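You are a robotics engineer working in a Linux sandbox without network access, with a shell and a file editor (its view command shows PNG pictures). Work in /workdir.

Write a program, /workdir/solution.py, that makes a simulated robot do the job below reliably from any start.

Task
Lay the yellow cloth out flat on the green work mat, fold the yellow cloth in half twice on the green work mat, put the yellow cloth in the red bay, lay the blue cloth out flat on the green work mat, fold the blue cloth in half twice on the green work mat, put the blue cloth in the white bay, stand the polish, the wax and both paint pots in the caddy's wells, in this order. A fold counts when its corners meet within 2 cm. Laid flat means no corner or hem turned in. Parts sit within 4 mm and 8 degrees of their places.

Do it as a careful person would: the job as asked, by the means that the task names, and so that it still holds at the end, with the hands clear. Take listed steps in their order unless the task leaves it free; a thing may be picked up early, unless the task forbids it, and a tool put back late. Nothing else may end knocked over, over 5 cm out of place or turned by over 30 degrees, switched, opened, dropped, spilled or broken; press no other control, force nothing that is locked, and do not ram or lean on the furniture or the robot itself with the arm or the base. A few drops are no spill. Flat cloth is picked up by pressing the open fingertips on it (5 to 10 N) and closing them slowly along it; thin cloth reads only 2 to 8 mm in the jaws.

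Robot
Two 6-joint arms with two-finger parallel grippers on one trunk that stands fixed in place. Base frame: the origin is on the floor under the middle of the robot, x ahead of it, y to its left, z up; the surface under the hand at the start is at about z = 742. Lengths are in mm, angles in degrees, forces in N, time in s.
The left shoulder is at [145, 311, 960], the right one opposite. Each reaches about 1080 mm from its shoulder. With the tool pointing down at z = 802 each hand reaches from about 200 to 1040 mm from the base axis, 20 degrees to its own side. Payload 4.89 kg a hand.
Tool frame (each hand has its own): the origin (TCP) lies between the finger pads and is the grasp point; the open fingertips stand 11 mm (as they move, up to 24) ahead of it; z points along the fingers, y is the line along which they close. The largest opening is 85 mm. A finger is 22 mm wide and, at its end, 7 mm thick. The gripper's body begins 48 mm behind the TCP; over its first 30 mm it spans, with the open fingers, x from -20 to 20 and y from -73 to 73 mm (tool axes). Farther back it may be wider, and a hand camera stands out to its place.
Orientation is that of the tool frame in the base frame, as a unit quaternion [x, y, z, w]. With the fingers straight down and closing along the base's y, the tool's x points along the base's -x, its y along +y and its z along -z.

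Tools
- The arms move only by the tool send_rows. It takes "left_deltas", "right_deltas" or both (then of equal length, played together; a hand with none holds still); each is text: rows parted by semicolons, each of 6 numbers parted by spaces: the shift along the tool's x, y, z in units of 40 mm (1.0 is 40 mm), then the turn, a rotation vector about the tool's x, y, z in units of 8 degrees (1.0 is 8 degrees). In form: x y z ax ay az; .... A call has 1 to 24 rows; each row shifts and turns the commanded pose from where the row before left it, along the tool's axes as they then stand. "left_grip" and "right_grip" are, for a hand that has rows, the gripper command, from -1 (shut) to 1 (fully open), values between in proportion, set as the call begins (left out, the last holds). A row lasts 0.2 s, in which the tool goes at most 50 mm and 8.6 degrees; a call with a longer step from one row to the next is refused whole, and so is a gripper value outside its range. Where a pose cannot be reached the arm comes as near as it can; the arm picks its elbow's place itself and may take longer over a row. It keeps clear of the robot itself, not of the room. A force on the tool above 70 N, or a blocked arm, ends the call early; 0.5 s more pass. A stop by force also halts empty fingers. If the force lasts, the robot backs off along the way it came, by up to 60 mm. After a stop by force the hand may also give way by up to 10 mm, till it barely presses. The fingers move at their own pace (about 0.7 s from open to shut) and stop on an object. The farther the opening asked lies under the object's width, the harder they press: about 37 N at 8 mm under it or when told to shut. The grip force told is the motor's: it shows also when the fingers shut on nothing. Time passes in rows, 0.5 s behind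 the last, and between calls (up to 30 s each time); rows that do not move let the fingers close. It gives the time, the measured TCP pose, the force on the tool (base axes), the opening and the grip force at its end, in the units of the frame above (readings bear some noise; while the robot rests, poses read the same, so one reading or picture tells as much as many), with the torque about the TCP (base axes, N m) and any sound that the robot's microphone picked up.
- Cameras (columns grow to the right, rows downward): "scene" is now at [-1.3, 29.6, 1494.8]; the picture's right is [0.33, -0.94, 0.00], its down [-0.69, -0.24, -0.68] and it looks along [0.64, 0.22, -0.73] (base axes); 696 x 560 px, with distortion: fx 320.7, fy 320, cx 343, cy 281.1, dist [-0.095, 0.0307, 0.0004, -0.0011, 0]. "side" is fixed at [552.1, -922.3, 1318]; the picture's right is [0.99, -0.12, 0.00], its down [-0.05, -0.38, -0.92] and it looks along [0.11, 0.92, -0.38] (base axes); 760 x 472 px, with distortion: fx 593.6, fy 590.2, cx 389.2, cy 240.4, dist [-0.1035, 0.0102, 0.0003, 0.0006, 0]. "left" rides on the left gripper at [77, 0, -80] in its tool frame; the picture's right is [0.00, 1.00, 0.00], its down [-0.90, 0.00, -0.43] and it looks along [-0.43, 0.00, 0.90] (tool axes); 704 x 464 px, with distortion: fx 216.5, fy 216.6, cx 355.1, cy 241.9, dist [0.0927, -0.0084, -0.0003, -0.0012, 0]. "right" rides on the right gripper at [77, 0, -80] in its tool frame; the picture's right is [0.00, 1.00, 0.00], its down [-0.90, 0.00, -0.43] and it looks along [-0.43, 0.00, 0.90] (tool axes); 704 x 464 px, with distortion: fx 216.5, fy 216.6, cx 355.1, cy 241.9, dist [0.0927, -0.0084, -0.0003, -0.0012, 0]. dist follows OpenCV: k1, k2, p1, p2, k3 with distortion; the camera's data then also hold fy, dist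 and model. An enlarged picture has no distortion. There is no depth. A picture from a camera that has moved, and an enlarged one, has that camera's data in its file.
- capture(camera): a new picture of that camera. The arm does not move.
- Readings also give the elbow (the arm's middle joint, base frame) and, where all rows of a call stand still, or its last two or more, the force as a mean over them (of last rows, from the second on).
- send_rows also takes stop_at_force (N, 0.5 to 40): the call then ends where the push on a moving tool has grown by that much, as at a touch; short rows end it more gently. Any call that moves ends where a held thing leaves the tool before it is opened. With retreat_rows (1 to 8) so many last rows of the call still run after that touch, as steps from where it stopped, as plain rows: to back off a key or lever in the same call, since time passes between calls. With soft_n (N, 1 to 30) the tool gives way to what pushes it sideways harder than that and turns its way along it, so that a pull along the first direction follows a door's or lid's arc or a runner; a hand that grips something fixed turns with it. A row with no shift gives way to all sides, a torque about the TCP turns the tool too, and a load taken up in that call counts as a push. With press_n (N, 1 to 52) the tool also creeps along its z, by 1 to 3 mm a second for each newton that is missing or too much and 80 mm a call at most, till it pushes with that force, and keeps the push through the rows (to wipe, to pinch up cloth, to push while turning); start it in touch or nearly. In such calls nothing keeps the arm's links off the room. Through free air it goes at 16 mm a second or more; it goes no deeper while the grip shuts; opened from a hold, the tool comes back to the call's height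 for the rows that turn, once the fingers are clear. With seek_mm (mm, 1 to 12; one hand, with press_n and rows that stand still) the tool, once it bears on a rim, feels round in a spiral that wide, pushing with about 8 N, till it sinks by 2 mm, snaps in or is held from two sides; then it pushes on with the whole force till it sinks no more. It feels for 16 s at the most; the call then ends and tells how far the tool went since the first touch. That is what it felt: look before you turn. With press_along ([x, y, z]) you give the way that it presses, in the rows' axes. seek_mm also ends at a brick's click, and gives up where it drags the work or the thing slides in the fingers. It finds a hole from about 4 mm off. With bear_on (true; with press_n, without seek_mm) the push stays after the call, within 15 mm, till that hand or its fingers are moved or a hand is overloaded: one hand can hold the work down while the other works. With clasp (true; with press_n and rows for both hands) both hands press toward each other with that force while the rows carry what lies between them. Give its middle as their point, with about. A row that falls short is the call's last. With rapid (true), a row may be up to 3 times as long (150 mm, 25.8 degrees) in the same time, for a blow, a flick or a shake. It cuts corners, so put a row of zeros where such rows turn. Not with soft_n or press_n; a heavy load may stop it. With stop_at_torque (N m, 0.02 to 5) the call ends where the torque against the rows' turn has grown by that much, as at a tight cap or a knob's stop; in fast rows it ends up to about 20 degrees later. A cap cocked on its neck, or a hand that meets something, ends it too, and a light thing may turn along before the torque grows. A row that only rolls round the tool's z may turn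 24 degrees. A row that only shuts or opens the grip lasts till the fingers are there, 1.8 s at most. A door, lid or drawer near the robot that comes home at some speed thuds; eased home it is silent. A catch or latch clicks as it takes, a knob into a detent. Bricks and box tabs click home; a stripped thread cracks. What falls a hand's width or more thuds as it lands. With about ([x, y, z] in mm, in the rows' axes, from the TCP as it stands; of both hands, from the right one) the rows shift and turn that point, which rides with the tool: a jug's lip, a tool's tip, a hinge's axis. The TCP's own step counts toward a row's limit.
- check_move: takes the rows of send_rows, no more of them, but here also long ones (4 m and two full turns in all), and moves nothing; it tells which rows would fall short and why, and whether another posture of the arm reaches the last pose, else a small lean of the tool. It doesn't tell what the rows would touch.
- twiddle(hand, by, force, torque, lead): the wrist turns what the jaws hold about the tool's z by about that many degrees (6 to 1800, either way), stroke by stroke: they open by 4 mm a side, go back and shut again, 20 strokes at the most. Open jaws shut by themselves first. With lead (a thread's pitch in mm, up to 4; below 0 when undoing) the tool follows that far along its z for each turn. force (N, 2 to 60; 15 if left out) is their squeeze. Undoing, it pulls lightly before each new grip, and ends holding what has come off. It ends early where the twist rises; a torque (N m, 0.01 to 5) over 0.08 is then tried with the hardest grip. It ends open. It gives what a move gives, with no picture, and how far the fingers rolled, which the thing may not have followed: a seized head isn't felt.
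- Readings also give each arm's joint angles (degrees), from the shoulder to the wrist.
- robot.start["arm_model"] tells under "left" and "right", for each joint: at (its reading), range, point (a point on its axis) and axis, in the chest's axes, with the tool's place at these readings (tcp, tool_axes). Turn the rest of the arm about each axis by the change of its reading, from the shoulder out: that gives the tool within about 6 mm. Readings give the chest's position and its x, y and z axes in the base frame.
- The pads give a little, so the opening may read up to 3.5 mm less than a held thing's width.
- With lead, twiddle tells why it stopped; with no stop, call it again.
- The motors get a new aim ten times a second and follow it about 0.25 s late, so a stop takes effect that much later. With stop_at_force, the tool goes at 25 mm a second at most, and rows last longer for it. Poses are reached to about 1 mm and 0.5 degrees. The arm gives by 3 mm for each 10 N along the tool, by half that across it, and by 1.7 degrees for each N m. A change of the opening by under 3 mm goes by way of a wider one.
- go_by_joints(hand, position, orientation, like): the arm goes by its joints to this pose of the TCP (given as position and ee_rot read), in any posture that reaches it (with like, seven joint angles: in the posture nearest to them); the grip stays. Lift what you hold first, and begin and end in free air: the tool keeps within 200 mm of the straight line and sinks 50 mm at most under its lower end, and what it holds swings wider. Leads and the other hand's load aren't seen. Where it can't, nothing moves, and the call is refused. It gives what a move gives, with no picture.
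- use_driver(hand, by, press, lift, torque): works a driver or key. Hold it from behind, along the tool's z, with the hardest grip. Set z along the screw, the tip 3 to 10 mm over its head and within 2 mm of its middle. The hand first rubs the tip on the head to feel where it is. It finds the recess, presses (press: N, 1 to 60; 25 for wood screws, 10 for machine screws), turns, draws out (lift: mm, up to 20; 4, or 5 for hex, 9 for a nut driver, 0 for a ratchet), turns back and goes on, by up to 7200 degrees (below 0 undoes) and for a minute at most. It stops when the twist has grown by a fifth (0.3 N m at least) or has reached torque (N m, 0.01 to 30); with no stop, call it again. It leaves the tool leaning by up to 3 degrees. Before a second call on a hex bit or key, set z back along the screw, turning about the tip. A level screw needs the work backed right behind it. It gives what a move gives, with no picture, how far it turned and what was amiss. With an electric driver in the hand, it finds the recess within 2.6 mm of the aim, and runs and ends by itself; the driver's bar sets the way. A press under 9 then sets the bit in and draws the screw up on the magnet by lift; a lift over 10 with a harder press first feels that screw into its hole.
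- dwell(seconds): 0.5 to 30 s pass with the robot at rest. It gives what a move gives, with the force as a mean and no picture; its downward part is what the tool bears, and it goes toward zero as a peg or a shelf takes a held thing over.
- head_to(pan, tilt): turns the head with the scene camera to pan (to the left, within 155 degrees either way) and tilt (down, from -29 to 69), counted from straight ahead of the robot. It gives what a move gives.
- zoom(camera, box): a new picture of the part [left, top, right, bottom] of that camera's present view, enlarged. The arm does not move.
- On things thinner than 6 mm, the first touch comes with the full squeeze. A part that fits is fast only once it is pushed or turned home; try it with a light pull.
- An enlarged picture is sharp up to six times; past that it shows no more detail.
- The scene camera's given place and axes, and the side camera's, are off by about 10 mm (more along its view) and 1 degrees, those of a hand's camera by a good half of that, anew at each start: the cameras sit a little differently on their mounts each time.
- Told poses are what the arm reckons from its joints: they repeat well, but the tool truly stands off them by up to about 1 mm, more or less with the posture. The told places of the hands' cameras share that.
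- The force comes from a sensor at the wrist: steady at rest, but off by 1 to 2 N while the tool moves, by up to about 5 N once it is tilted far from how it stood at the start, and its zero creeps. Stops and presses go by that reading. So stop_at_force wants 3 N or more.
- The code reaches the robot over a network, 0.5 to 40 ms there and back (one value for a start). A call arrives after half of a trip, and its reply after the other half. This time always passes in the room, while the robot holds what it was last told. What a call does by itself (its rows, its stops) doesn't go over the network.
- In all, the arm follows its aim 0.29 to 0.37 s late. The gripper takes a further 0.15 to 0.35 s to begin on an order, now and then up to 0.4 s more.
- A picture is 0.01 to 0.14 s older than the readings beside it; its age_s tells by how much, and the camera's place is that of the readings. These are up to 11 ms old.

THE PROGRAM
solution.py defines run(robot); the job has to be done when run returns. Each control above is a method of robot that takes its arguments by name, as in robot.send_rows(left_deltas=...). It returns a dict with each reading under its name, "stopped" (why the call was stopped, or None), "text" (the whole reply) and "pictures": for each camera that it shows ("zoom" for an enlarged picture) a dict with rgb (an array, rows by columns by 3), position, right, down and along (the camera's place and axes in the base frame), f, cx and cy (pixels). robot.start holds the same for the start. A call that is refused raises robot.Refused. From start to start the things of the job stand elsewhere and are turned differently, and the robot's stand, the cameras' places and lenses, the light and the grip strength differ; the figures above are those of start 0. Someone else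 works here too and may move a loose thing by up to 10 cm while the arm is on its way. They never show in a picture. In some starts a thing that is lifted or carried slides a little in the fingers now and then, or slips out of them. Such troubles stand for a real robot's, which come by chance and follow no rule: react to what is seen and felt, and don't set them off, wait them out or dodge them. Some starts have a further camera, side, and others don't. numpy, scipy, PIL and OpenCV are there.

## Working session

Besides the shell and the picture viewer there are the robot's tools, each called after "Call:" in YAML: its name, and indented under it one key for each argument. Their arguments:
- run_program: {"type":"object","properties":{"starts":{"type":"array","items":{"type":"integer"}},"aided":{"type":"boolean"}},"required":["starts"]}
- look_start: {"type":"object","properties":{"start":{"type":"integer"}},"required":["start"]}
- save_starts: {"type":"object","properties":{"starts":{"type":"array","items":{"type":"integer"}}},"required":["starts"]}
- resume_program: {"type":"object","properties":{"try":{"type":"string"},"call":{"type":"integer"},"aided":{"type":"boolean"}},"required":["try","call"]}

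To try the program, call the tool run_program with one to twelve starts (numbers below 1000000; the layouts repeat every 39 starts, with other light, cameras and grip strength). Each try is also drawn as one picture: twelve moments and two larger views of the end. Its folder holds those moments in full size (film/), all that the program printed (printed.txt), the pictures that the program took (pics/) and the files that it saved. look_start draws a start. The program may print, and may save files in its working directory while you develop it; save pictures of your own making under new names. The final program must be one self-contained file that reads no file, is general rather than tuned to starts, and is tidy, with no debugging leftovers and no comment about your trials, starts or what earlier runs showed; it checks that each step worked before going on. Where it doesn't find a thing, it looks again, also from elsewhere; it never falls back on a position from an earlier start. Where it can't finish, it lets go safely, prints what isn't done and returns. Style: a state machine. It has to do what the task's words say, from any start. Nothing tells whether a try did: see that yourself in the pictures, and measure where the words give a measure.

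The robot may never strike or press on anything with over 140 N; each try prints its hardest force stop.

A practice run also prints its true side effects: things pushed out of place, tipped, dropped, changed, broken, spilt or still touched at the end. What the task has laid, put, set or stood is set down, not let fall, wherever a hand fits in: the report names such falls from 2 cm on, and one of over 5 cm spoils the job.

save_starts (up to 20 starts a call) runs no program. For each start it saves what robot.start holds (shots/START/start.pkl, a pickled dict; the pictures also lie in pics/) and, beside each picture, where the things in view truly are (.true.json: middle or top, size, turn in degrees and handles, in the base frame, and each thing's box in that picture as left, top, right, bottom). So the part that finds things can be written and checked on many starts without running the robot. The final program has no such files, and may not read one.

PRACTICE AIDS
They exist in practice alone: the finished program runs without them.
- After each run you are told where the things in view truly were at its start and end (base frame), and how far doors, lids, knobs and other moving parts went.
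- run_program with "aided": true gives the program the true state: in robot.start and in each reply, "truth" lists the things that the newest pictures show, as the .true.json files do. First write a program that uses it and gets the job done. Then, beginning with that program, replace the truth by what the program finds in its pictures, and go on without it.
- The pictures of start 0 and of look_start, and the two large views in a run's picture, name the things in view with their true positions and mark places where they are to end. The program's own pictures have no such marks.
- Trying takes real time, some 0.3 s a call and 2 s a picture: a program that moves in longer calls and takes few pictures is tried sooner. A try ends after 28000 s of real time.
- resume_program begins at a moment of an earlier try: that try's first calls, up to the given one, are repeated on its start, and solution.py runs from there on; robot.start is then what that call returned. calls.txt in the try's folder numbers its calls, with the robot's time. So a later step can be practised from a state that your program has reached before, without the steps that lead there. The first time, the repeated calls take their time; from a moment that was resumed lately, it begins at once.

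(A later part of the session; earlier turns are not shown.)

```bash
cd /workdir; grep -n "MOST_SECONDS" solution.py; wc -l solution.py; python3 -c "import ast;ast.parse(open('solution.py').read())"
```

```text
1559:MOST_SECONDS = 2060
1618:            if state is None or setbacks > MOST_SETBACKS or self.arms.readings["time_s"] > MOST_SECONDS:
1829 solution.py
```

Call:
run_program:
  starts: [2043,2017,2018,2019,2020,2021,2022,2023,2024,2025,2026,2027]
  aided: false

```text
start 2043: the program ran to its end; ended at 437 s after 228 calls; force stops 0; side effects: none; picture: runs/103_start2043/film.png
truly, at the start (base frame, mm): yellow cloth middle [449.0, 553.0, 755.0], its own corners [[381.0, 620.0, 741.0], [416.0, 543.0, 741.0], [477.0, 458.0, 741.0], [565.0, 586.0, 747.0]], 31% lying open; green work mat top [540.0, 145.0, 742.0], turned -90.0 degrees; red bay top [439.0, -47.0, 746.0], turned -90.0 degrees; blue cloth middle [661.0, 549.0, 755.0], its own corners [[557.0, 558.0, 741.0], [649.0, 536.0, 740.0], [804.0, 510.0, 741.0], [627.0, 639.0, 741.0]], 37% lying open; white bay top [667.0, -47.0, 746.0], turned -90.0 degrees; polish bottle middle [702.0, 213.0, 786.0], turned -83.0 degrees; wax tin middle [746.0, 332.0, 760.0], turned 0.0 degrees; paint pot middle [608.0, 398.0, 762.0], turned 85.0 degrees; paint pot middle [586.0, 250.0, 762.0], turned -79.0 degrees; polishing caddy middle [553.0, -47.0, 752.0], turned -90.0 degrees; instruction sheet middle [435.0, -300.0, 750.0], its own corners [[323.0, -237.0, 750.0], [338.0, -385.0, 750.0], [547.0, -363.0, 750.0], [532.0, -215.0, 750.0]], 100% lying open
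truly, at the end (base frame, mm): yellow cloth middle [638.0, 537.0, 752.0], its own corners [[676.0, 592.0, 743.0], [628.0, 514.0, 740.0], [699.0, 576.0, 747.0], [708.0, 589.0, 760.0]], 23% lying open; green work mat top [540.0, 145.0, 742.0], turned -90.0 degrees; red bay top [439.0, -47.0, 746.0], turned -90.0 degrees; blue cloth middle [636.0, 541.0, 778.0], its own corners [[690.0, 574.0, 765.0], [614.0, 599.0, 741.0], [622.0, 541.0, 770.0], [632.0, 487.0, 768.0]], 18% lying open; white bay top [667.0, -47.0, 746.0], turned -90.0 degrees; polish bottle middle [815.0, 174.0, 784.0], turned -83.0 degrees; wax tin middle [815.0, 335.0, 758.0], turned 0.0 degrees; paint pot middle [823.0, 254.0, 760.0], turned 85.0 degrees; paint pot middle [815.0, 94.0, 760.0], turned -79.0 degrees; instruction sheet middle [435.0, -300.0, 750.0], its own corners [[323.0, -237.0, 750.0], [338.0, -385.0, 750.0], [547.0, -363.0, 750.0], [532.0, -215.0, 750.0]], 100% lying open; parts scale tare button middle [629.0, -455.0, 769.0], slid to -0.0 (shut 0.0, open 2.0); polishing caddy middle [553.0, -47.0, 752.0], turned -90.0 degrees; parts scale middle [715.0, -400.0, 759.0], turned -90.0 degrees; art brush middle [700.0, -542.0, 755.0], turned -1.0 degrees
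truly, parts that move: parts scale tare button slides from 0 (shut) to 2 (open) mm: -0 at the start, -0 to -0 on the way, -0 at the end
Setback in clear_mat: the fingers missed the paint pot
Setback in make_room: stopped in row 21 (left hand): the held thing left the tool; the commanded pose is now the measured one
Not done: the yellow cloth is not folded and in its bay; the blue cloth is not folded and in its bay; the polish is not in its well; the wax is not in its well; the paint pot is not in its well

start 2017: the program ran to its end; ended at 967 s after 473 calls; force stops 0; side effects: none; picture: runs/103_start2017/film.png
truly, at the start (base frame, mm): yellow cloth middle [437.0, 650.0, 755.0], its own corners [[392.0, 727.0, 741.0], [396.0, 635.0, 741.0], [443.0, 548.0, 741.0], [547.0, 713.0, 744.0]], 35% lying open; green work mat top [490.0, 195.0, 742.0], turned -90.0 degrees; red bay top [389.0, 3.0, 746.0], turned -90.0 degrees; blue cloth middle [698.0, 587.0, 755.0], its own corners [[599.0, 582.0, 742.0], [685.0, 564.0, 741.0], [819.0, 559.0, 741.0], [667.0, 684.0, 744.0]], 35% lying open; white bay top [617.0, 3.0, 746.0], turned -90.0 degrees; polish bottle middle [593.0, 392.0, 786.0], turned -30.0 degrees; wax tin middle [611.0, 273.0, 760.0], turned -164.0 degrees; paint pot middle [678.0, 311.0, 762.0], turned -34.0 degrees; paint pot middle [610.0, 193.0, 762.0], turned 147.0 degrees; polishing caddy middle [503.0, 3.0, 752.0], turned -90.0 degrees; instruction sheet middle [385.0, -250.0, 750.0], its own corners [[273.0, -187.0, 750.0], [288.0, -335.0, 750.0], [497.0, -313.0, 750.0], [482.0, -166.0, 750.0]], 100% lying open
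truly, at the end (base frame, mm): yellow cloth middle [394.0, 6.0, 751.0], its own corners [[454.0, 67.0, 747.0], [454.0, 63.0, 747.0], [465.0, 53.0, 752.0], [456.0, 64.0, 752.0]], 26% lying open; green work mat top [490.0, 195.0, 742.0], turned -90.0 degrees; red bay top [389.0, 3.0, 746.0], turned -90.0 degrees; blue cloth middle [624.0, 7.0, 751.0], its own corners [[691.0, 58.0, 748.0], [691.0, 54.0, 747.0], [692.0, 51.0, 753.0], [687.0, 60.0, 748.0]], 24% lying open; white bay top [617.0, 3.0, 746.0], turned -90.0 degrees; polish bottle middle [502.0, 62.0, 790.0], turned 26.0 degrees; wax tin middle [502.0, -52.0, 764.0], turned -29.0 degrees; paint pot middle [502.0, 23.0, 766.0], turned 56.0 degrees; paint pot middle [502.0, -10.0, 766.0], turned -121.0 degrees; instruction sheet middle [385.0, -250.0, 750.0], its own corners [[273.0, -187.0, 750.0], [288.0, -335.0, 750.0], [497.0, -313.0, 750.0], [482.0, -166.0, 750.0]], 100% lying open; parts scale tare button middle [579.0, -405.0, 769.0], slid to -0.0 (shut 0.0, open 2.0); polishing caddy middle [503.0, 3.0, 752.0], turned -90.0 degrees; parts scale middle [665.0, -350.0, 759.0], turned -90.0 degrees; art brush middle [650.0, -492.0, 755.0], turned -1.0 degrees; art brush middle [665.0, -520.0, 755.0], turned 2.0 degrees
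truly, parts that move: parts scale tare button slides from 0 (shut) to 2 (open) mm: -0 at the start, -0 to -0 on the way, -0 at the end; desk lamp switch slides from 0 (shut) to 2 (open) mm: -0 at the start, -0 to -0 on the way, -0 at the end
Done.

start 2018: the program ran to its end; ended at 1059 s after 556 calls; force stops 0; side effects: none; picture: runs/103_start2018/film.png
truly, at the start (base frame, mm): yellow cloth middle [399.0, 710.0, 757.0], its own corners [[309.0, 709.0, 742.0], [381.0, 697.0, 741.0], [486.0, 667.0, 741.0], [479.0, 775.0, 743.0]], 24% lying open; green work mat top [490.0, 295.0, 742.0], turned -90.0 degrees; red bay top [389.0, 103.0, 746.0], turned -90.0 degrees; blue cloth middle [653.0, 676.0, 753.0], its own corners [[565.0, 704.0, 742.0], [621.0, 641.0, 741.0], [685.0, 631.0, 753.0], [655.0, 778.0, 742.0]], 30% lying open; white bay top [617.0, 103.0, 746.0], turned -90.0 degrees; polish bottle middle [652.0, 405.0, 786.0], turned 177.0 degrees; wax tin middle [509.0, 423.0, 760.0], turned 42.0 degrees; paint pot middle [677.0, 235.0, 762.0], turned -97.0 degrees; paint pot middle [601.0, 361.0, 762.0], turned 8.0 degrees; polishing caddy middle [503.0, 103.0, 752.0], turned -90.0 degrees; instruction sheet middle [385.0, -150.0, 750.0], its own corners [[273.0, -87.0, 750.0], [288.0, -235.0, 750.0], [497.0, -213.0, 750.0], [482.0, -66.0, 750.0]], 100% lying open; parts scale middle [665.0, -250.0, 759.0], turned -90.0 degrees; parts scale tare button middle [579.0, -305.0, 769.0], slid to -0.0 (shut 0.0, open 2.0)
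truly, at the end (base frame, mm): yellow cloth middle [392.0, 109.0, 751.0], its own corners [[450.0, 168.0, 752.0], [454.0, 167.0, 757.0], [454.0, 162.0, 749.0], [456.0, 164.0, 751.0]], 24% lying open; green work mat top [490.0, 295.0, 742.0], turned -90.0 degrees; red bay top [389.0, 103.0, 746.0], turned -90.0 degrees; blue cloth middle [617.0, 110.0, 751.0], its own corners [[681.0, 161.0, 754.0], [678.0, 167.0, 751.0], [683.0, 166.0, 747.0], [683.0, 160.0, 747.0]], 24% lying open; white bay top [617.0, 103.0, 746.0], turned -90.0 degrees; polish bottle middle [502.0, 162.0, 790.0], turned -47.0 degrees; wax tin middle [503.0, 48.0, 764.0], turned 133.0 degrees; paint pot middle [502.0, 123.0, 766.0], turned -7.0 degrees; paint pot middle [502.0, 90.0, 766.0], turned 128.0 degrees; instruction sheet middle [385.0, -150.0, 750.0], its own corners [[273.0, -87.0, 750.0], [288.0, -235.0, 750.0], [497.0, -213.0, 750.0], [482.0, -66.0, 750.0]], 100% lying open; parts scale tare button middle [579.0, -305.0, 769.0], slid to -0.0 (shut 0.0, open 2.0); polishing caddy middle [503.0, 103.0, 752.0], turned -90.0 degrees; parts scale middle [665.0, -250.0, 759.0], turned -90.0 degrees; art brush middle [650.0, -392.0, 755.0], turned -1.0 degrees; art brush middle [665.0, -420.0, 755.0], turned 2.0 degrees
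truly, parts that move: parts scale tare button slides from 0 (shut) to 2 (open) mm: -0 at the start, -0 to -0 on the way, -0 at the end
Done.

start 2019: the program ran to its end; ended at 2080 s after 987 calls; force stops 0; side effects: none; picture: runs/103_start2019/film.png
truly, at the start (base frame, mm): yellow cloth middle [396.0, 704.0, 755.0], its own corners [[314.0, 721.0, 742.0], [382.0, 680.0, 741.0], [452.0, 642.0, 741.0], [495.0, 763.0, 742.0]], 27% lying open; green work mat top [490.0, 295.0, 742.0], turned -90.0 degrees; red bay top [389.0, 103.0, 746.0], turned -90.0 degrees; blue cloth middle [620.0, 673.0, 756.0], its own corners [[509.0, 682.0, 745.0], [607.0, 638.0, 741.0], [739.0, 620.0, 741.0], [634.0, 747.0, 741.0]], 33% lying open; white bay top [617.0, 103.0, 746.0], turned -90.0 degrees; polish bottle middle [681.0, 380.0, 786.0], turned -111.0 degrees; wax tin middle [623.0, 573.0, 760.0], turned -163.0 degrees; paint pot middle [468.0, 252.0, 762.0], turned -177.0 degrees; paint pot middle [671.0, 249.0, 762.0], turned -7.0 degrees; polishing caddy middle [503.0, 103.0, 752.0], turned -90.0 degrees; instruction sheet middle [385.0, -150.0, 750.0], its own corners [[273.0, -87.0, 750.0], [288.0, -235.0, 750.0], [497.0, -213.0, 750.0], [482.0, -66.0, 750.0]], 100% lying open
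truly, at the end (base frame, mm): yellow cloth middle [386.0, 101.0, 752.0], its own corners [[442.0, 159.0, 748.0], [445.0, 161.0, 747.0], [446.0, 159.0, 747.0], [444.0, 161.0, 755.0]], 24% lying open; green work mat top [490.0, 295.0, 742.0], turned -90.0 degrees; red bay top [389.0, 103.0, 746.0], turned -90.0 degrees; blue cloth middle [537.0, 369.0, 744.0], its own corners [[414.0, 502.0, 746.0], [637.0, 472.0, 761.0], [659.0, 241.0, 752.0], [414.0, 248.0, 746.0]], 96% lying open; white bay top [617.0, 103.0, 746.0], turned -90.0 degrees; polish bottle middle [765.0, 403.0, 784.0], turned -112.0 degrees; wax tin middle [766.0, 483.0, 758.0], turned -165.0 degrees; paint pot middle [765.0, 323.0, 760.0], turned -177.0 degrees; paint pot middle [764.0, 244.0, 760.0], turned -7.0 degrees; instruction sheet middle [385.0, -150.0, 750.0], its own corners [[273.0, -87.0, 750.0], [288.0, -235.0, 750.0], [497.0, -213.0, 750.0], [482.0, -66.0, 750.0]], 100% lying open; parts scale tare button middle [579.0, -305.0, 769.0], slid to -0.0 (shut 0.0, open 2.0); polishing caddy middle [503.0, 103.0, 752.0], turned -90.0 degrees; parts scale middle [665.0, -250.0, 759.0], turned -90.0 degrees; art brush middle [650.0, -392.0, 755.0], turned -1.0 degrees; art brush middle [665.0, -420.0, 755.0], turned 2.0 degrees
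truly, parts that move: parts scale tare button slides from 0 (shut) to 2 (open) mm: -0 at the start, -0 to -0 on the way, -0 at the end; desk lamp switch slides from 0 (shut) to 2 (open) mm: -0 at the start, -0 to -0 on the way, -0 at the end
Not done: the blue cloth is not folded and in its bay; the polish is not in its well; the wax is not in its well; the paint pot is not in its well

start 2020: the program ran to its end; ended at 2092 s after 1037 calls; force stops 1, the hardest at 70 N; side effects: none; picture: runs/103_start2020/film.png
truly, at the start (base frame, mm): yellow cloth middle [455.0, 610.0, 753.0], its own corners [[376.0, 665.0, 741.0], [428.0, 595.0, 741.0], [525.0, 531.0, 741.0], [557.0, 676.0, 743.0]], 31% lying open; green work mat top [540.0, 195.0, 742.0], turned -90.0 degrees; red bay top [439.0, 3.0, 746.0], turned -90.0 degrees; blue cloth middle [712.0, 601.0, 752.0], its own corners [[619.0, 636.0, 748.0], [682.0, 571.0, 740.0], [836.0, 531.0, 741.0], [722.0, 676.0, 740.0]], 38% lying open; white bay top [667.0, 3.0, 746.0], turned -90.0 degrees; polish bottle middle [692.0, 444.0, 786.0], turned -170.0 degrees; wax tin middle [631.0, 344.0, 760.0], turned 101.0 degrees; paint pot middle [598.0, 436.0, 762.0], turned 145.0 degrees; paint pot middle [730.0, 493.0, 762.0], turned 2.0 degrees; polishing caddy middle [553.0, 3.0, 752.0], turned -90.0 degrees; instruction sheet middle [435.0, -250.0, 750.0], its own corners [[323.0, -187.0, 750.0], [338.0, -335.0, 750.0], [547.0, -313.0, 750.0], [532.0, -166.0, 750.0]], 100% lying open
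truly, at the end (base frame, mm): yellow cloth middle [576.0, 272.0, 745.0], its own corners [[455.0, 401.0, 745.0], [459.0, 147.0, 743.0], [680.0, 236.0, 743.0], [709.0, 386.0, 744.0]], 85% lying open; green work mat top [540.0, 195.0, 742.0], turned -90.0 degrees; red bay top [439.0, 3.0, 746.0], turned -90.0 degrees; blue cloth middle [712.0, 601.0, 752.0], its own corners [[619.0, 636.0, 748.0], [682.0, 571.0, 740.0], [836.0, 531.0, 741.0], [722.0, 676.0, 740.0]], 38% lying open; white bay top [667.0, 3.0, 746.0], turned -90.0 degrees; polish bottle middle [815.0, 386.0, 784.0], turned -170.0 degrees; wax tin middle [816.0, 306.0, 758.0], turned 101.0 degrees; paint pot middle [797.0, 226.0, 760.0], turned 145.0 degrees; paint pot middle [816.0, 146.0, 760.0], turned 2.0 degrees; instruction sheet middle [435.0, -250.0, 750.0], its own corners [[323.0, -187.0, 750.0], [338.0, -335.0, 750.0], [547.0, -313.0, 750.0], [532.0, -166.0, 750.0]], 100% lying open; parts scale tare button middle [629.0, -405.0, 769.0], slid to -0.0 (shut 0.0, open 2.0); polishing caddy middle [553.0, 3.0, 752.0], turned -90.0 degrees; parts scale middle [715.0, -350.0, 759.0], turned -90.0 degrees; art brush middle [700.0, -492.0, 755.0], turned -1.0 degrees
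truly, parts that move: parts scale tare button slides from 0 (shut) to 2 (open) mm: -0 at the start, -0 to -0 on the way, -0 at the end
Setback in spread: stopped in row 1 (left hand): the force on the tool passed its limit at 70 N (the readings are from after the stop); the commanded pose is now the measured one
Setback in spread: stopped in row 8 (right hand): the held thing left the tool; the commanded pose is now the measured one
Setback in spread: the fingers missed the cloth
Not done: the yellow cloth is not folded and in its bay; the blue cloth is not folded and in its bay; the polish is not in its well; the wax is not in its well; the paint pot is not in its well

start 2021: the program ran to its end; ended at 1834 s after 922 calls; force stops 1, the hardest at 70 N; side effects: none; picture: runs/103_start2021/film.png
truly, at the start (base frame, mm): yellow cloth middle [416.0, 711.0, 756.0], its own corners [[341.0, 750.0, 749.0], [397.0, 705.0, 741.0], [461.0, 634.0, 741.0], [509.0, 742.0, 743.0]], 24% lying open; green work mat top [490.0, 295.0, 742.0], turned -90.0 degrees; red bay top [389.0, 103.0, 746.0], turned -90.0 degrees; blue cloth middle [652.0, 676.0, 755.0], its own corners [[565.0, 734.0, 741.0], [607.0, 657.0, 741.0], [709.0, 590.0, 745.0], [690.0, 765.0, 742.0]], 31% lying open; white bay top [617.0, 103.0, 746.0], turned -90.0 degrees; polish bottle middle [631.0, 497.0, 786.0], turned -3.0 degrees; wax tin middle [637.0, 275.0, 760.0], turned 64.0 degrees; paint pot middle [464.0, 472.0, 762.0], turned -10.0 degrees; paint pot middle [605.0, 381.0, 762.0], turned 75.0 degrees; polishing caddy middle [503.0, 103.0, 752.0], turned -90.0 degrees; instruction sheet middle [385.0, -150.0, 750.0], its own corners [[273.0, -87.0, 750.0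], [288.0, -235.0, 750.0], [497.0, -213.0, 750.0], [482.0, -66.0, 750.0]], 100% lying open; desk lamp middle [846.0, -125.0, 978.0], turned -78.0 degrees; parts scale middle [665.0, -250.0, 759.0], turned -90.0 degrees; parts scale tare button middle [579.0, -305.0, 769.0], slid to -0.0 (shut 0.0, open 2.0)
truly, at the end (base frame, mm): yellow cloth middle [391.0, 101.0, 752.0], its own corners [[455.0, 156.0, 748.0], [454.0, 151.0, 747.0], [453.0, 156.0, 755.0], [453.0, 159.0, 752.0]], 24% lying open; green work mat top [490.0, 295.0, 742.0], turned -90.0 degrees; red bay top [389.0, 103.0, 746.0], turned -90.0 degrees; blue cloth middle [625.0, 106.0, 751.0], its own corners [[698.0, 153.0, 749.0], [696.0, 148.0, 747.0], [695.0, 149.0, 747.0], [697.0, 150.0, 754.0]], 24% lying open; white bay top [617.0, 103.0, 746.0], turned -90.0 degrees; polish bottle middle [503.0, 164.0, 790.0], turned 113.0 degrees; wax tin middle [504.0, 47.0, 764.0], turned 108.0 degrees; paint pot middle [503.0, 91.0, 766.0], turned 109.0 degrees; paint pot middle [503.0, 124.0, 766.0], turned 165.0 degrees; instruction sheet middle [385.0, -150.0, 750.0], its own corners [[273.0, -87.0, 750.0], [288.0, -235.0, 750.0], [497.0, -213.0, 750.0], [482.0, -66.0, 750.0]], 100% lying open; parts scale tare button middle [579.0, -305.0, 769.0], slid to -0.0 (shut 0.0, open 2.0); polishing caddy middle [503.0, 103.0, 752.0], turned -90.0 degrees; parts scale middle [665.0, -250.0, 759.0], turned -90.0 degrees; art brush middle [650.0, -392.0, 755.0], turned -1.0 degrees; art brush middle [665.0, -420.0, 755.0], turned 2.0 degrees
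truly, parts that move: parts scale tare button slides from 0 (shut) to 2 (open) mm: -0 at the start, -0 to -0 on the way, -0 at the end; desk lamp switch slides from 0 (shut) to 2 (open) mm: -0 at the start, -0 to -0 on the way, -0 at the end
Setback in to_brink: stopped in row 6 (left hand): the force on the tool passed its limit at 70 N (the readings are from after the stop); the commanded pose is now the measured one
Setback in trail: the fingers missed the cloth
Done.

start 2022: the program ran to its end; ended at 2076 s after 990 calls; force stops 0; side effects: none; picture: runs/103_start2022/film.png
truly, at the start (base frame, mm): yellow cloth middle [525.0, 674.0, 755.0], its own corners [[429.0, 695.0, 742.0], [492.0, 667.0, 741.0], [602.0, 608.0, 741.0], [568.0, 684.0, 764.0]], 29% lying open; green work mat top [640.0, 245.0, 742.0], turned -90.0 degrees; red bay top [539.0, 53.0, 746.0], turned -90.0 degrees; blue cloth middle [822.0, 649.0, 754.0], its own corners [[730.0, 690.0, 741.0], [778.0, 615.0, 741.0], [917.0, 569.0, 741.0], [835.0, 744.0, 742.0]], 33% lying open; white bay top [767.0, 53.0, 746.0], turned -90.0 degrees; polish bottle middle [651.0, 344.0, 786.0], turned -9.0 degrees; wax tin middle [814.0, 198.0, 760.0], turned -68.0 degrees; paint pot middle [630.0, 223.0, 762.0], turned -12.0 degrees; paint pot middle [747.0, 250.0, 762.0], turned 176.0 degrees; polishing caddy middle [653.0, 53.0, 752.0], turned -90.0 degrees; instruction sheet middle [535.0, -200.0, 750.0], its own corners [[423.0, -138.0, 750.0], [438.0, -285.0, 750.0], [647.0, -263.0, 750.0], [632.0, -116.0, 750.0]], 100% lying open
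truly, at the end (base frame, mm): yellow cloth middle [590.0, 424.0, 744.0], its own corners [[413.0, 420.0, 750.0], [599.0, 274.0, 752.0], [762.0, 424.0, 744.0], [589.0, 585.0, 752.0]], 94% lying open; green work mat top [640.0, 245.0, 742.0], turned -90.0 degrees; red bay top [540.0, 54.0, 746.0], turned -90.0 degrees; blue cloth middle [822.0, 649.0, 754.0], its own corners [[730.0, 690.0, 741.0], [778.0, 615.0, 741.0], [917.0, 569.0, 741.0], [835.0, 744.0, 742.0]], 33% lying open; white bay top [768.0, 56.0, 746.0], turned -90.0 degrees; polish bottle middle [915.0, 354.0, 784.0], turned -9.0 degrees; wax tin middle [916.0, 195.0, 758.0], turned -68.0 degrees; paint pot middle [916.0, 434.0, 760.0], turned -13.0 degrees; paint pot middle [917.0, 273.0, 760.0], turned 176.0 degrees; instruction sheet middle [535.0, -200.0, 750.0], its own corners [[423.0, -138.0, 750.0], [438.0, -285.0, 750.0], [647.0, -263.0, 750.0], [632.0, -116.0, 750.0]], 100% lying open; polishing caddy middle [654.0, 55.0, 752.0], turned -90.0 degrees; parts scale tare button middle [729.0, -355.0, 769.0], slid to -0.0 (shut 0.0, open 2.0)
truly, parts that move: parts scale tare button slides from 0 (shut) to 2 (open) mm: -0 at the start, -0 to -0 on the way, -0 at the end; desk lamp switch slides from 0 (shut) to 2 (open) mm: -0 at the start, -0 to -0 on the way, -0 at the end
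Not done: the yellow cloth is not folded and in its bay; the blue cloth is not folded and in its bay; the polish is not in its well; the wax is not in its well; the paint pot is not in its well

start 2023: the program ran to its end; ended at 2041 s after 999 calls; force stops 2, the hardest at 70 N; side effects: none; picture: runs/103_start2023/film.png
truly, at the start (base frame, mm): yellow cloth middle [484.0, 664.0, 756.0], its own corners [[437.0, 739.0, 741.0], [455.0, 658.0, 741.0], [510.0, 559.0, 741.0], [596.0, 712.0, 742.0]], 31% lying open; green work mat top [540.0, 245.0, 742.0], turned -90.0 degrees; red bay top [439.0, 53.0, 746.0], turned -90.0 degrees; blue cloth middle [699.0, 638.0, 756.0], its own corners [[609.0, 655.0, 742.0], [682.0, 623.0, 742.0], [800.0, 570.0, 741.0], [694.0, 732.0, 742.0]], 31% lying open; white bay top [667.0, 53.0, 746.0], turned -90.0 degrees; polish bottle middle [676.0, 462.0, 786.0], turned 15.0 degrees; wax tin middle [679.0, 397.0, 760.0], turned 159.0 degrees; paint pot middle [646.0, 303.0, 762.0], turned -171.0 degrees; paint pot middle [620.0, 352.0, 762.0], turned -100.0 degrees; polishing caddy middle [553.0, 53.0, 752.0], turned -90.0 degrees; instruction sheet middle [435.0, -200.0, 750.0], its own corners [[323.0, -137.0, 750.0], [338.0, -285.0, 750.0], [547.0, -263.0, 750.0], [532.0, -115.0, 750.0]], 100% lying open; parts scale middle [715.0, -300.0, 759.0], turned -90.0 degrees; parts scale tare button middle [629.0, -355.0, 769.0], slid to -0.0 (shut 0.0, open 2.0); desk lamp middle [896.0, -175.0, 978.0], turned -78.0 degrees
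truly, at the end (base frame, mm): yellow cloth middle [440.0, 54.0, 752.0], its own corners [[502.0, 109.0, 752.0], [501.0, 104.0, 748.0], [511.0, 107.0, 752.0], [507.0, 105.0, 750.0]], 24% lying open; green work mat top [540.0, 245.0, 742.0], turned -90.0 degrees; red bay top [439.0, 53.0, 746.0], turned -90.0 degrees; blue cloth middle [666.0, 54.0, 752.0], its own corners [[725.0, 113.0, 748.0], [728.0, 111.0, 755.0], [732.0, 106.0, 754.0], [726.0, 105.0, 748.0]], 24% lying open; white bay top [667.0, 53.0, 746.0], turned -90.0 degrees; polish bottle middle [554.0, 114.0, 790.0], turned 149.0 degrees; wax tin middle [554.0, -3.0, 764.0], turned -72.0 degrees; paint pot middle [554.0, 73.0, 766.0], turned -82.0 degrees; paint pot middle [554.0, 40.0, 766.0], turned -11.0 degrees; instruction sheet middle [435.0, -200.0, 750.0], its own corners [[323.0, -137.0, 750.0], [338.0, -285.0, 750.0], [547.0, -263.0, 750.0], [532.0, -115.0, 750.0]], 100% lying open; parts scale tare button middle [629.0, -355.0, 769.0], slid to -0.0 (shut 0.0, open 2.0); polishing caddy middle [553.0, 53.0, 752.0], turned -90.0 degrees; parts scale middle [715.0, -300.0, 759.0], turned -90.0 degrees; art brush middle [700.0, -442.0, 755.0], turned -1.0 degrees
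truly, parts that move: parts scale tare button slides from 0 (shut) to 2 (open) mm: -0 at the start, -0 to -0 on the way, -0 at the end
Setback in clear_mat: the fingers missed the wax
Setback in clear_mat: the wax is no longer where it was
Setback in spread: the yellow cloth is not in the fingers
Setback in turn_round: stopped in row 4 (left hand): the force on the tool passed its limit at 70 N (the readings are from after the stop); the commanded pose is now the measured one
Setback in turn_round: stopped in row 6 (left hand): the force on the tool passed its limit at 70 N (the readings are from after the stop); the commanded pose is now the measured one
Done.

start 2024: the program ran to its end; ended at 706 s after 375 calls; force stops 0; side effects: none; picture: runs/103_start2024/film.png
truly, at the start (base frame, mm): yellow cloth middle [470.0, 589.0, 756.0], its own corners [[383.0, 622.0, 742.0], [444.0, 574.0, 741.0], [520.0, 506.0, 741.0], [566.0, 655.0, 743.0]], 28% lying open; green work mat top [540.0, 145.0, 742.0], turned -90.0 degrees; red bay top [439.0, -47.0, 746.0], turned -90.0 degrees; blue cloth middle [674.0, 527.0, 755.0], its own corners [[599.0, 567.0, 743.0], [643.0, 494.0, 741.0], [723.0, 464.0, 747.0], [690.0, 614.0, 740.0]], 30% lying open; white bay top [667.0, -47.0, 746.0], turned -90.0 degrees; polish bottle middle [550.0, 298.0, 786.0], turned 52.0 degrees; wax tin middle [602.0, 166.0, 760.0], turned 107.0 degrees; paint pot middle [572.0, 229.0, 762.0], turned -160.0 degrees; paint pot middle [681.0, 149.0, 762.0], turned 32.0 degrees; polishing caddy middle [553.0, -47.0, 752.0], turned -90.0 degrees; instruction sheet middle [435.0, -300.0, 750.0], its own corners [[323.0, -237.0, 750.0], [338.0, -385.0, 750.0],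 [547.0, -363.0, 750.0], [532.0, -216.0, 750.0]], 100% lying open
truly, at the end (base frame, mm): yellow cloth middle [439.0, -45.0, 752.0], its own corners [[501.0, 15.0, 748.0], [500.0, 8.0, 747.0], [500.0, 13.0, 750.0], [502.0, 12.0, 748.0]], 24% lying open; green work mat top [540.0, 145.0, 742.0], turned -90.0 degrees; red bay top [439.0, -47.0, 746.0], turned -90.0 degrees; blue cloth middle [670.0, -46.0, 751.0], its own corners [[734.0, 11.0, 748.0], [737.0, 11.0, 749.0], [737.0, 4.0, 752.0], [732.0, 2.0, 747.0]], 24% lying open; white bay top [667.0, -47.0, 746.0], turned -90.0 degrees; polish bottle middle [552.0, 14.0, 790.0], turned -175.0 degrees; wax tin middle [552.0, -103.0, 764.0], turned 150.0 degrees; paint pot middle [552.0, -59.0, 766.0], turned -40.0 degrees; paint pot middle [552.0, -26.0, 766.0], turned 122.0 degrees; instruction sheet middle [435.0, -300.0, 750.0], its own corners [[323.0, -237.0, 750.0], [338.0, -385.0, 750.0], [547.0, -363.0, 750.0], [532.0, -216.0, 750.0]], 100% lying open; parts scale tare button middle [629.0, -455.0, 769.0], slid to -0.0 (shut 0.0, open 2.0); polishing caddy middle [553.0, -47.0, 752.0], turned -90.0 degrees; parts scale middle [715.0, -400.0, 759.0], turned -90.0 degrees; art brush middle [700.0, -542.0, 755.0], turned -1.0 degrees
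truly, parts that move: parts scale tare button slides from 0 (shut) to 2 (open) mm: -0 at the start, -0 to -0 on the way, -0 at the end
Done.

start 2025: the program ran to its end; ended at 2074 s after 1002 calls; force stops 0; side effects: none; picture: runs/103_start2025/film.png
truly, at the start (base frame, mm): yellow cloth middle [454.0, 568.0, 757.0], its own corners [[369.0, 605.0, 741.0], [434.0, 562.0, 741.0], [515.0, 492.0, 741.0], [541.0, 631.0, 743.0]], 27% lying open; green work mat top [540.0, 145.0, 742.0], turned -90.0 degrees; red bay top [439.0, -47.0, 746.0], turned -90.0 degrees; blue cloth middle [714.0, 542.0, 754.0], its own corners [[608.0, 521.0, 742.0], [685.0, 463.0, 741.0], [843.0, 518.0, 741.0], [721.0, 623.0, 741.0]], 35% lying open; white bay top [667.0, -47.0, 746.0], turned -90.0 degrees; polish bottle middle [606.0, 216.0, 786.0], turned -81.0 degrees; wax tin middle [728.0, 84.0, 760.0], turned -90.0 degrees; paint pot middle [579.0, 272.0, 762.0], turned 42.0 degrees; paint pot middle [643.0, 339.0, 762.0], turned -29.0 degrees; polishing caddy middle [553.0, -47.0, 752.0], turned -90.0 degrees; instruction sheet middle [435.0, -300.0, 750.0], its own corners [[323.0, -237.0, 750.0], [338.0, -385.0, 750.0], [547.0, -363.0, 750.0], [532.0, -216.0, 750.0]], 100% lying open
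truly, at the end (base frame, mm): yellow cloth middle [470.0, 232.0, 752.0], its own corners [[512.0, 183.0, 743.0], [540.0, 348.0, 743.0], [391.0, 338.0, 752.0], [380.0, 138.0, 757.0]], 56% lying open; green work mat top [540.0, 145.0, 742.0], turned -90.0 degrees; red bay top [439.0, -47.0, 746.0], turned -90.0 degrees; blue cloth middle [714.0, 542.0, 754.0], its own corners [[608.0, 521.0, 742.0], [685.0, 463.0, 741.0], [843.0, 518.0, 741.0], [721.0, 623.0, 741.0]], 35% lying open; white bay top [667.0, -47.0, 746.0], turned -90.0 degrees; polish bottle middle [815.0, 256.0, 784.0], turned -81.0 degrees; wax tin middle [816.0, 96.0, 758.0], turned -90.0 degrees; paint pot middle [817.0, 176.0, 760.0], turned 42.0 degrees; paint pot middle [817.0, 335.0, 760.0], turned -29.0 degrees; instruction sheet middle [435.0, -300.0, 750.0], its own corners [[323.0, -237.0, 750.0], [338.0, -385.0, 750.0], [547.0, -363.0, 750.0], [532.0, -216.0, 750.0]], 100% lying open; parts scale tare button middle [629.0, -455.0, 769.0], slid to -0.0 (shut 0.0, open 2.0); polishing caddy middle [553.0, -47.0, 752.0], turned -90.0 degrees; parts scale middle [715.0, -400.0, 759.0], turned -90.0 degrees; art brush middle [700.0, -542.0, 755.0], turned -1.0 degrees
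truly, parts that move: parts scale tare button slides from 0 (shut) to 2 (open) mm: -0 at the start, -0 to -0 on the way, -0 at the end
Setback in trail: the fingers missed the cloth
Setback in spread: the yellow cloth is not in the fingers
Not done: the yellow cloth is not folded and in its bay; the blue cloth is not folded and in its bay; the polish is not in its well; the wax is not in its well; the paint pot is not in its well

start 2026: the program ran to its end; ended at 627 s after 328 calls; force stops 0; side effects: pk blue cloth is still touched; picture: runs/103_start2026/film.png
truly, at the start (base frame, mm): yellow cloth middle [639.0, 594.0, 757.0], its own corners [[575.0, 661.0, 747.0], [609.0, 599.0, 741.0], [660.0, 501.0, 741.0], [755.0, 628.0, 743.0]], 28% lying open; green work mat top [740.0, 145.0, 742.0], turned -90.0 degrees; red bay top [639.0, -47.0, 746.0], turned -90.0 degrees; blue cloth middle [923.0, 562.0, 753.0], its own corners [[826.0, 562.0, 743.0], [902.0, 516.0, 741.0], [1060.0, 533.0, 741.0], [887.0, 657.0, 742.0]], 37% lying open; white bay top [867.0, -47.0, 746.0], turned -90.0 degrees; polish bottle middle [870.0, 92.0, 786.0], turned -151.0 degrees; wax tin middle [733.0, 246.0, 760.0], turned 44.0 degrees; paint pot middle [937.0, 285.0, 762.0], turned 143.0 degrees; paint pot middle [696.0, 413.0, 762.0], turned 68.0 degrees; polishing caddy middle [753.0, -47.0, 752.0], turned -90.0 degrees
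truly, at the end (base frame, mm): yellow cloth middle [640.0, -44.0, 752.0], its own corners [[704.0, 16.0, 747.0], [704.0, 6.0, 747.0], [699.0, 12.0, 752.0], [699.0, 17.0, 750.0]], 25% lying open; green work mat top [740.0, 145.0, 742.0], turned -90.0 degrees; red bay top [639.0, -47.0, 746.0], turned -90.0 degrees; blue cloth middle [720.0, 290.0, 843.0], its own corners [[712.0, 306.0, 775.0], [736.0, 176.0, 743.0], [700.0, 321.0, 784.0], [711.0, 319.0, 925.0]], 23% lying open; white bay top [867.0, -47.0, 746.0], turned -90.0 degrees; polish bottle middle [1015.0, 254.0, 784.0], turned -151.0 degrees; wax tin middle [997.0, 177.0, 758.0], turned 45.0 degrees; paint pot middle [1016.0, 337.0, 760.0], turned 143.0 degrees; paint pot middle [983.0, 97.0, 760.0], turned 69.0 degrees; instruction sheet middle [635.0, -300.0, 750.0], its own corners [[523.0, -238.0, 750.0], [538.0, -385.0, 750.0], [747.0, -363.0, 750.0], [732.0, -216.0, 750.0]], 100% lying open
truly, parts that move: parts scale tare button slides from 0 (shut) to 2 (open) mm: -0 at the start, -0 to -0 on the way, -0 at the end; desk lamp switch slides from 0 (shut) to 2 (open) mm: -0 at the start, -0 to -0 on the way, -0 at the end
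Setback in clear_mat: the fingers missed the paint pot
Setback in clear_mat: the paint pot is no longer where it was
Setback in draw_clear: the blue cloth is out of reach
Setback in inspect: no place to look from
Setback in inspect: no place to look from
Setback in inspect: no place to look from
Setback in inspect: no place to look from
Setback in inspect: no place to look from
Setback in inspect: no place to look from
Setback in inspect: no place to look from
Setback in inspect: no place to look from
Setback in inspect: no place to look from
Setback in inspect: no place to look from
Setback in inspect: no place to look from
Setback in inspect: no place to look from
Setback in inspect: no place to look from
Setback in inspect: no place to look from
Setback in inspect: no place to look from
Setback in inspect: no place to look from
Setback in inspect: no place to look from
Setback in inspect: no place to look from
Setback in inspect: no place to look from
Setback in inspect: no place to look from
Setback in inspect: no place to look from
Setback in inspect: no place to look from
Setback in inspect: no place to look from
Setback in inspect: no place to look from
Setback in inspect: no place to look from
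Setback in inspect: no place to look from
Setback in inspect: no place to look from
Setback in inspect: no place to look from
Not done: the blue cloth is not folded and in its bay; the polish is not in its well; the wax is not in its well; the paint pot is not in its well

start 2027: the program ran to its end; ended at 1156 s after 593 calls; force stops 0; side effects: none; picture: runs/103_start2027/film.png
truly, at the start (base frame, mm): yellow cloth middle [463.0, 583.0, 757.0], its own corners [[374.0, 619.0, 749.0], [429.0, 568.0, 741.0], [510.0, 502.0, 741.0], [567.0, 645.0, 743.0]], 29% lying open; green work mat top [540.0, 145.0, 742.0], turned -90.0 degrees; red bay top [439.0, -47.0, 746.0], turned -90.0 degrees; blue cloth middle [658.0, 568.0, 753.0], its own corners [[561.0, 586.0, 741.0], [629.0, 536.0, 741.0], [771.0, 506.0, 741.0], [661.0, 667.0, 741.0]], 33% lying open; white bay top [667.0, -47.0, 746.0], turned -90.0 degrees; polish bottle middle [715.0, 213.0, 786.0], turned -172.0 degrees; wax tin middle [629.0, 356.0, 760.0], turned 41.0 degrees; paint pot middle [755.0, 331.0, 762.0], turned 33.0 degrees; paint pot middle [728.0, 401.0, 762.0], turned 134.0 degrees; polishing caddy middle [553.0, -47.0, 752.0], turned -90.0 degrees; instruction sheet middle [435.0, -300.0, 750.0], its own corners [[323.0, -237.0, 750.0], [338.0, -385.0, 750.0], [547.0, -363.0, 750.0], [532.0, -216.0, 750.0]], 100% lying open
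truly, at the end (base frame, mm): yellow cloth middle [437.0, -49.0, 751.0], its own corners [[504.0, -1.0, 754.0], [502.0, 4.0, 747.0], [500.0, 14.0, 749.0], [502.0, 0.0, 749.0]], 25% lying open; green work mat top [540.0, 145.0, 742.0], turned -90.0 degrees; red bay top [439.0, -47.0, 746.0], turned -90.0 degrees; blue cloth middle [658.0, -53.0, 752.0], its own corners [[713.0, 14.0, 748.0], [711.0, 8.0, 747.0], [710.0, 7.0, 747.0], [716.0, 2.0, 757.0]], 24% lying open; white bay top [667.0, -47.0, 746.0], turned -90.0 degrees; polish bottle middle [552.0, 13.0, 790.0], turned -127.0 degrees; wax tin middle [554.0, -104.0, 764.0], turned 120.0 degrees; paint pot middle [552.0, -28.0, 766.0], turned 121.0 degrees; paint pot middle [552.0, -61.0, 766.0], turned -136.0 degrees; instruction sheet middle [435.0, -300.0, 750.0], its own corners [[323.0, -237.0, 750.0], [338.0, -385.0, 750.0], [547.0, -363.0, 750.0], [532.0, -216.0, 750.0]], 100% lying open; parts scale tare button middle [629.0, -455.0, 769.0], slid to -0.0 (shut 0.0, open 2.0); polishing caddy middle [553.0, -47.0, 752.0], turned -90.0 degrees; parts scale middle [715.0, -400.0, 759.0], turned -90.0 degrees; art brush middle [700.0, -542.0, 755.0], turned -1.0 degrees
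truly, parts that move: parts scale tare button slides from 0 (shut) to 2 (open) mm: -0 at the start, -0 to -0 on the way, -0 at the end; desk lamp switch slides from 0 (shut) to 2 (open) mm: -0 at the start, -0 to -0 on the way, -0 at the end
Setback in fold_once: stopped in row 6 (right hand): the held thing left the tool; the commanded pose is now the measured one
Done.
```

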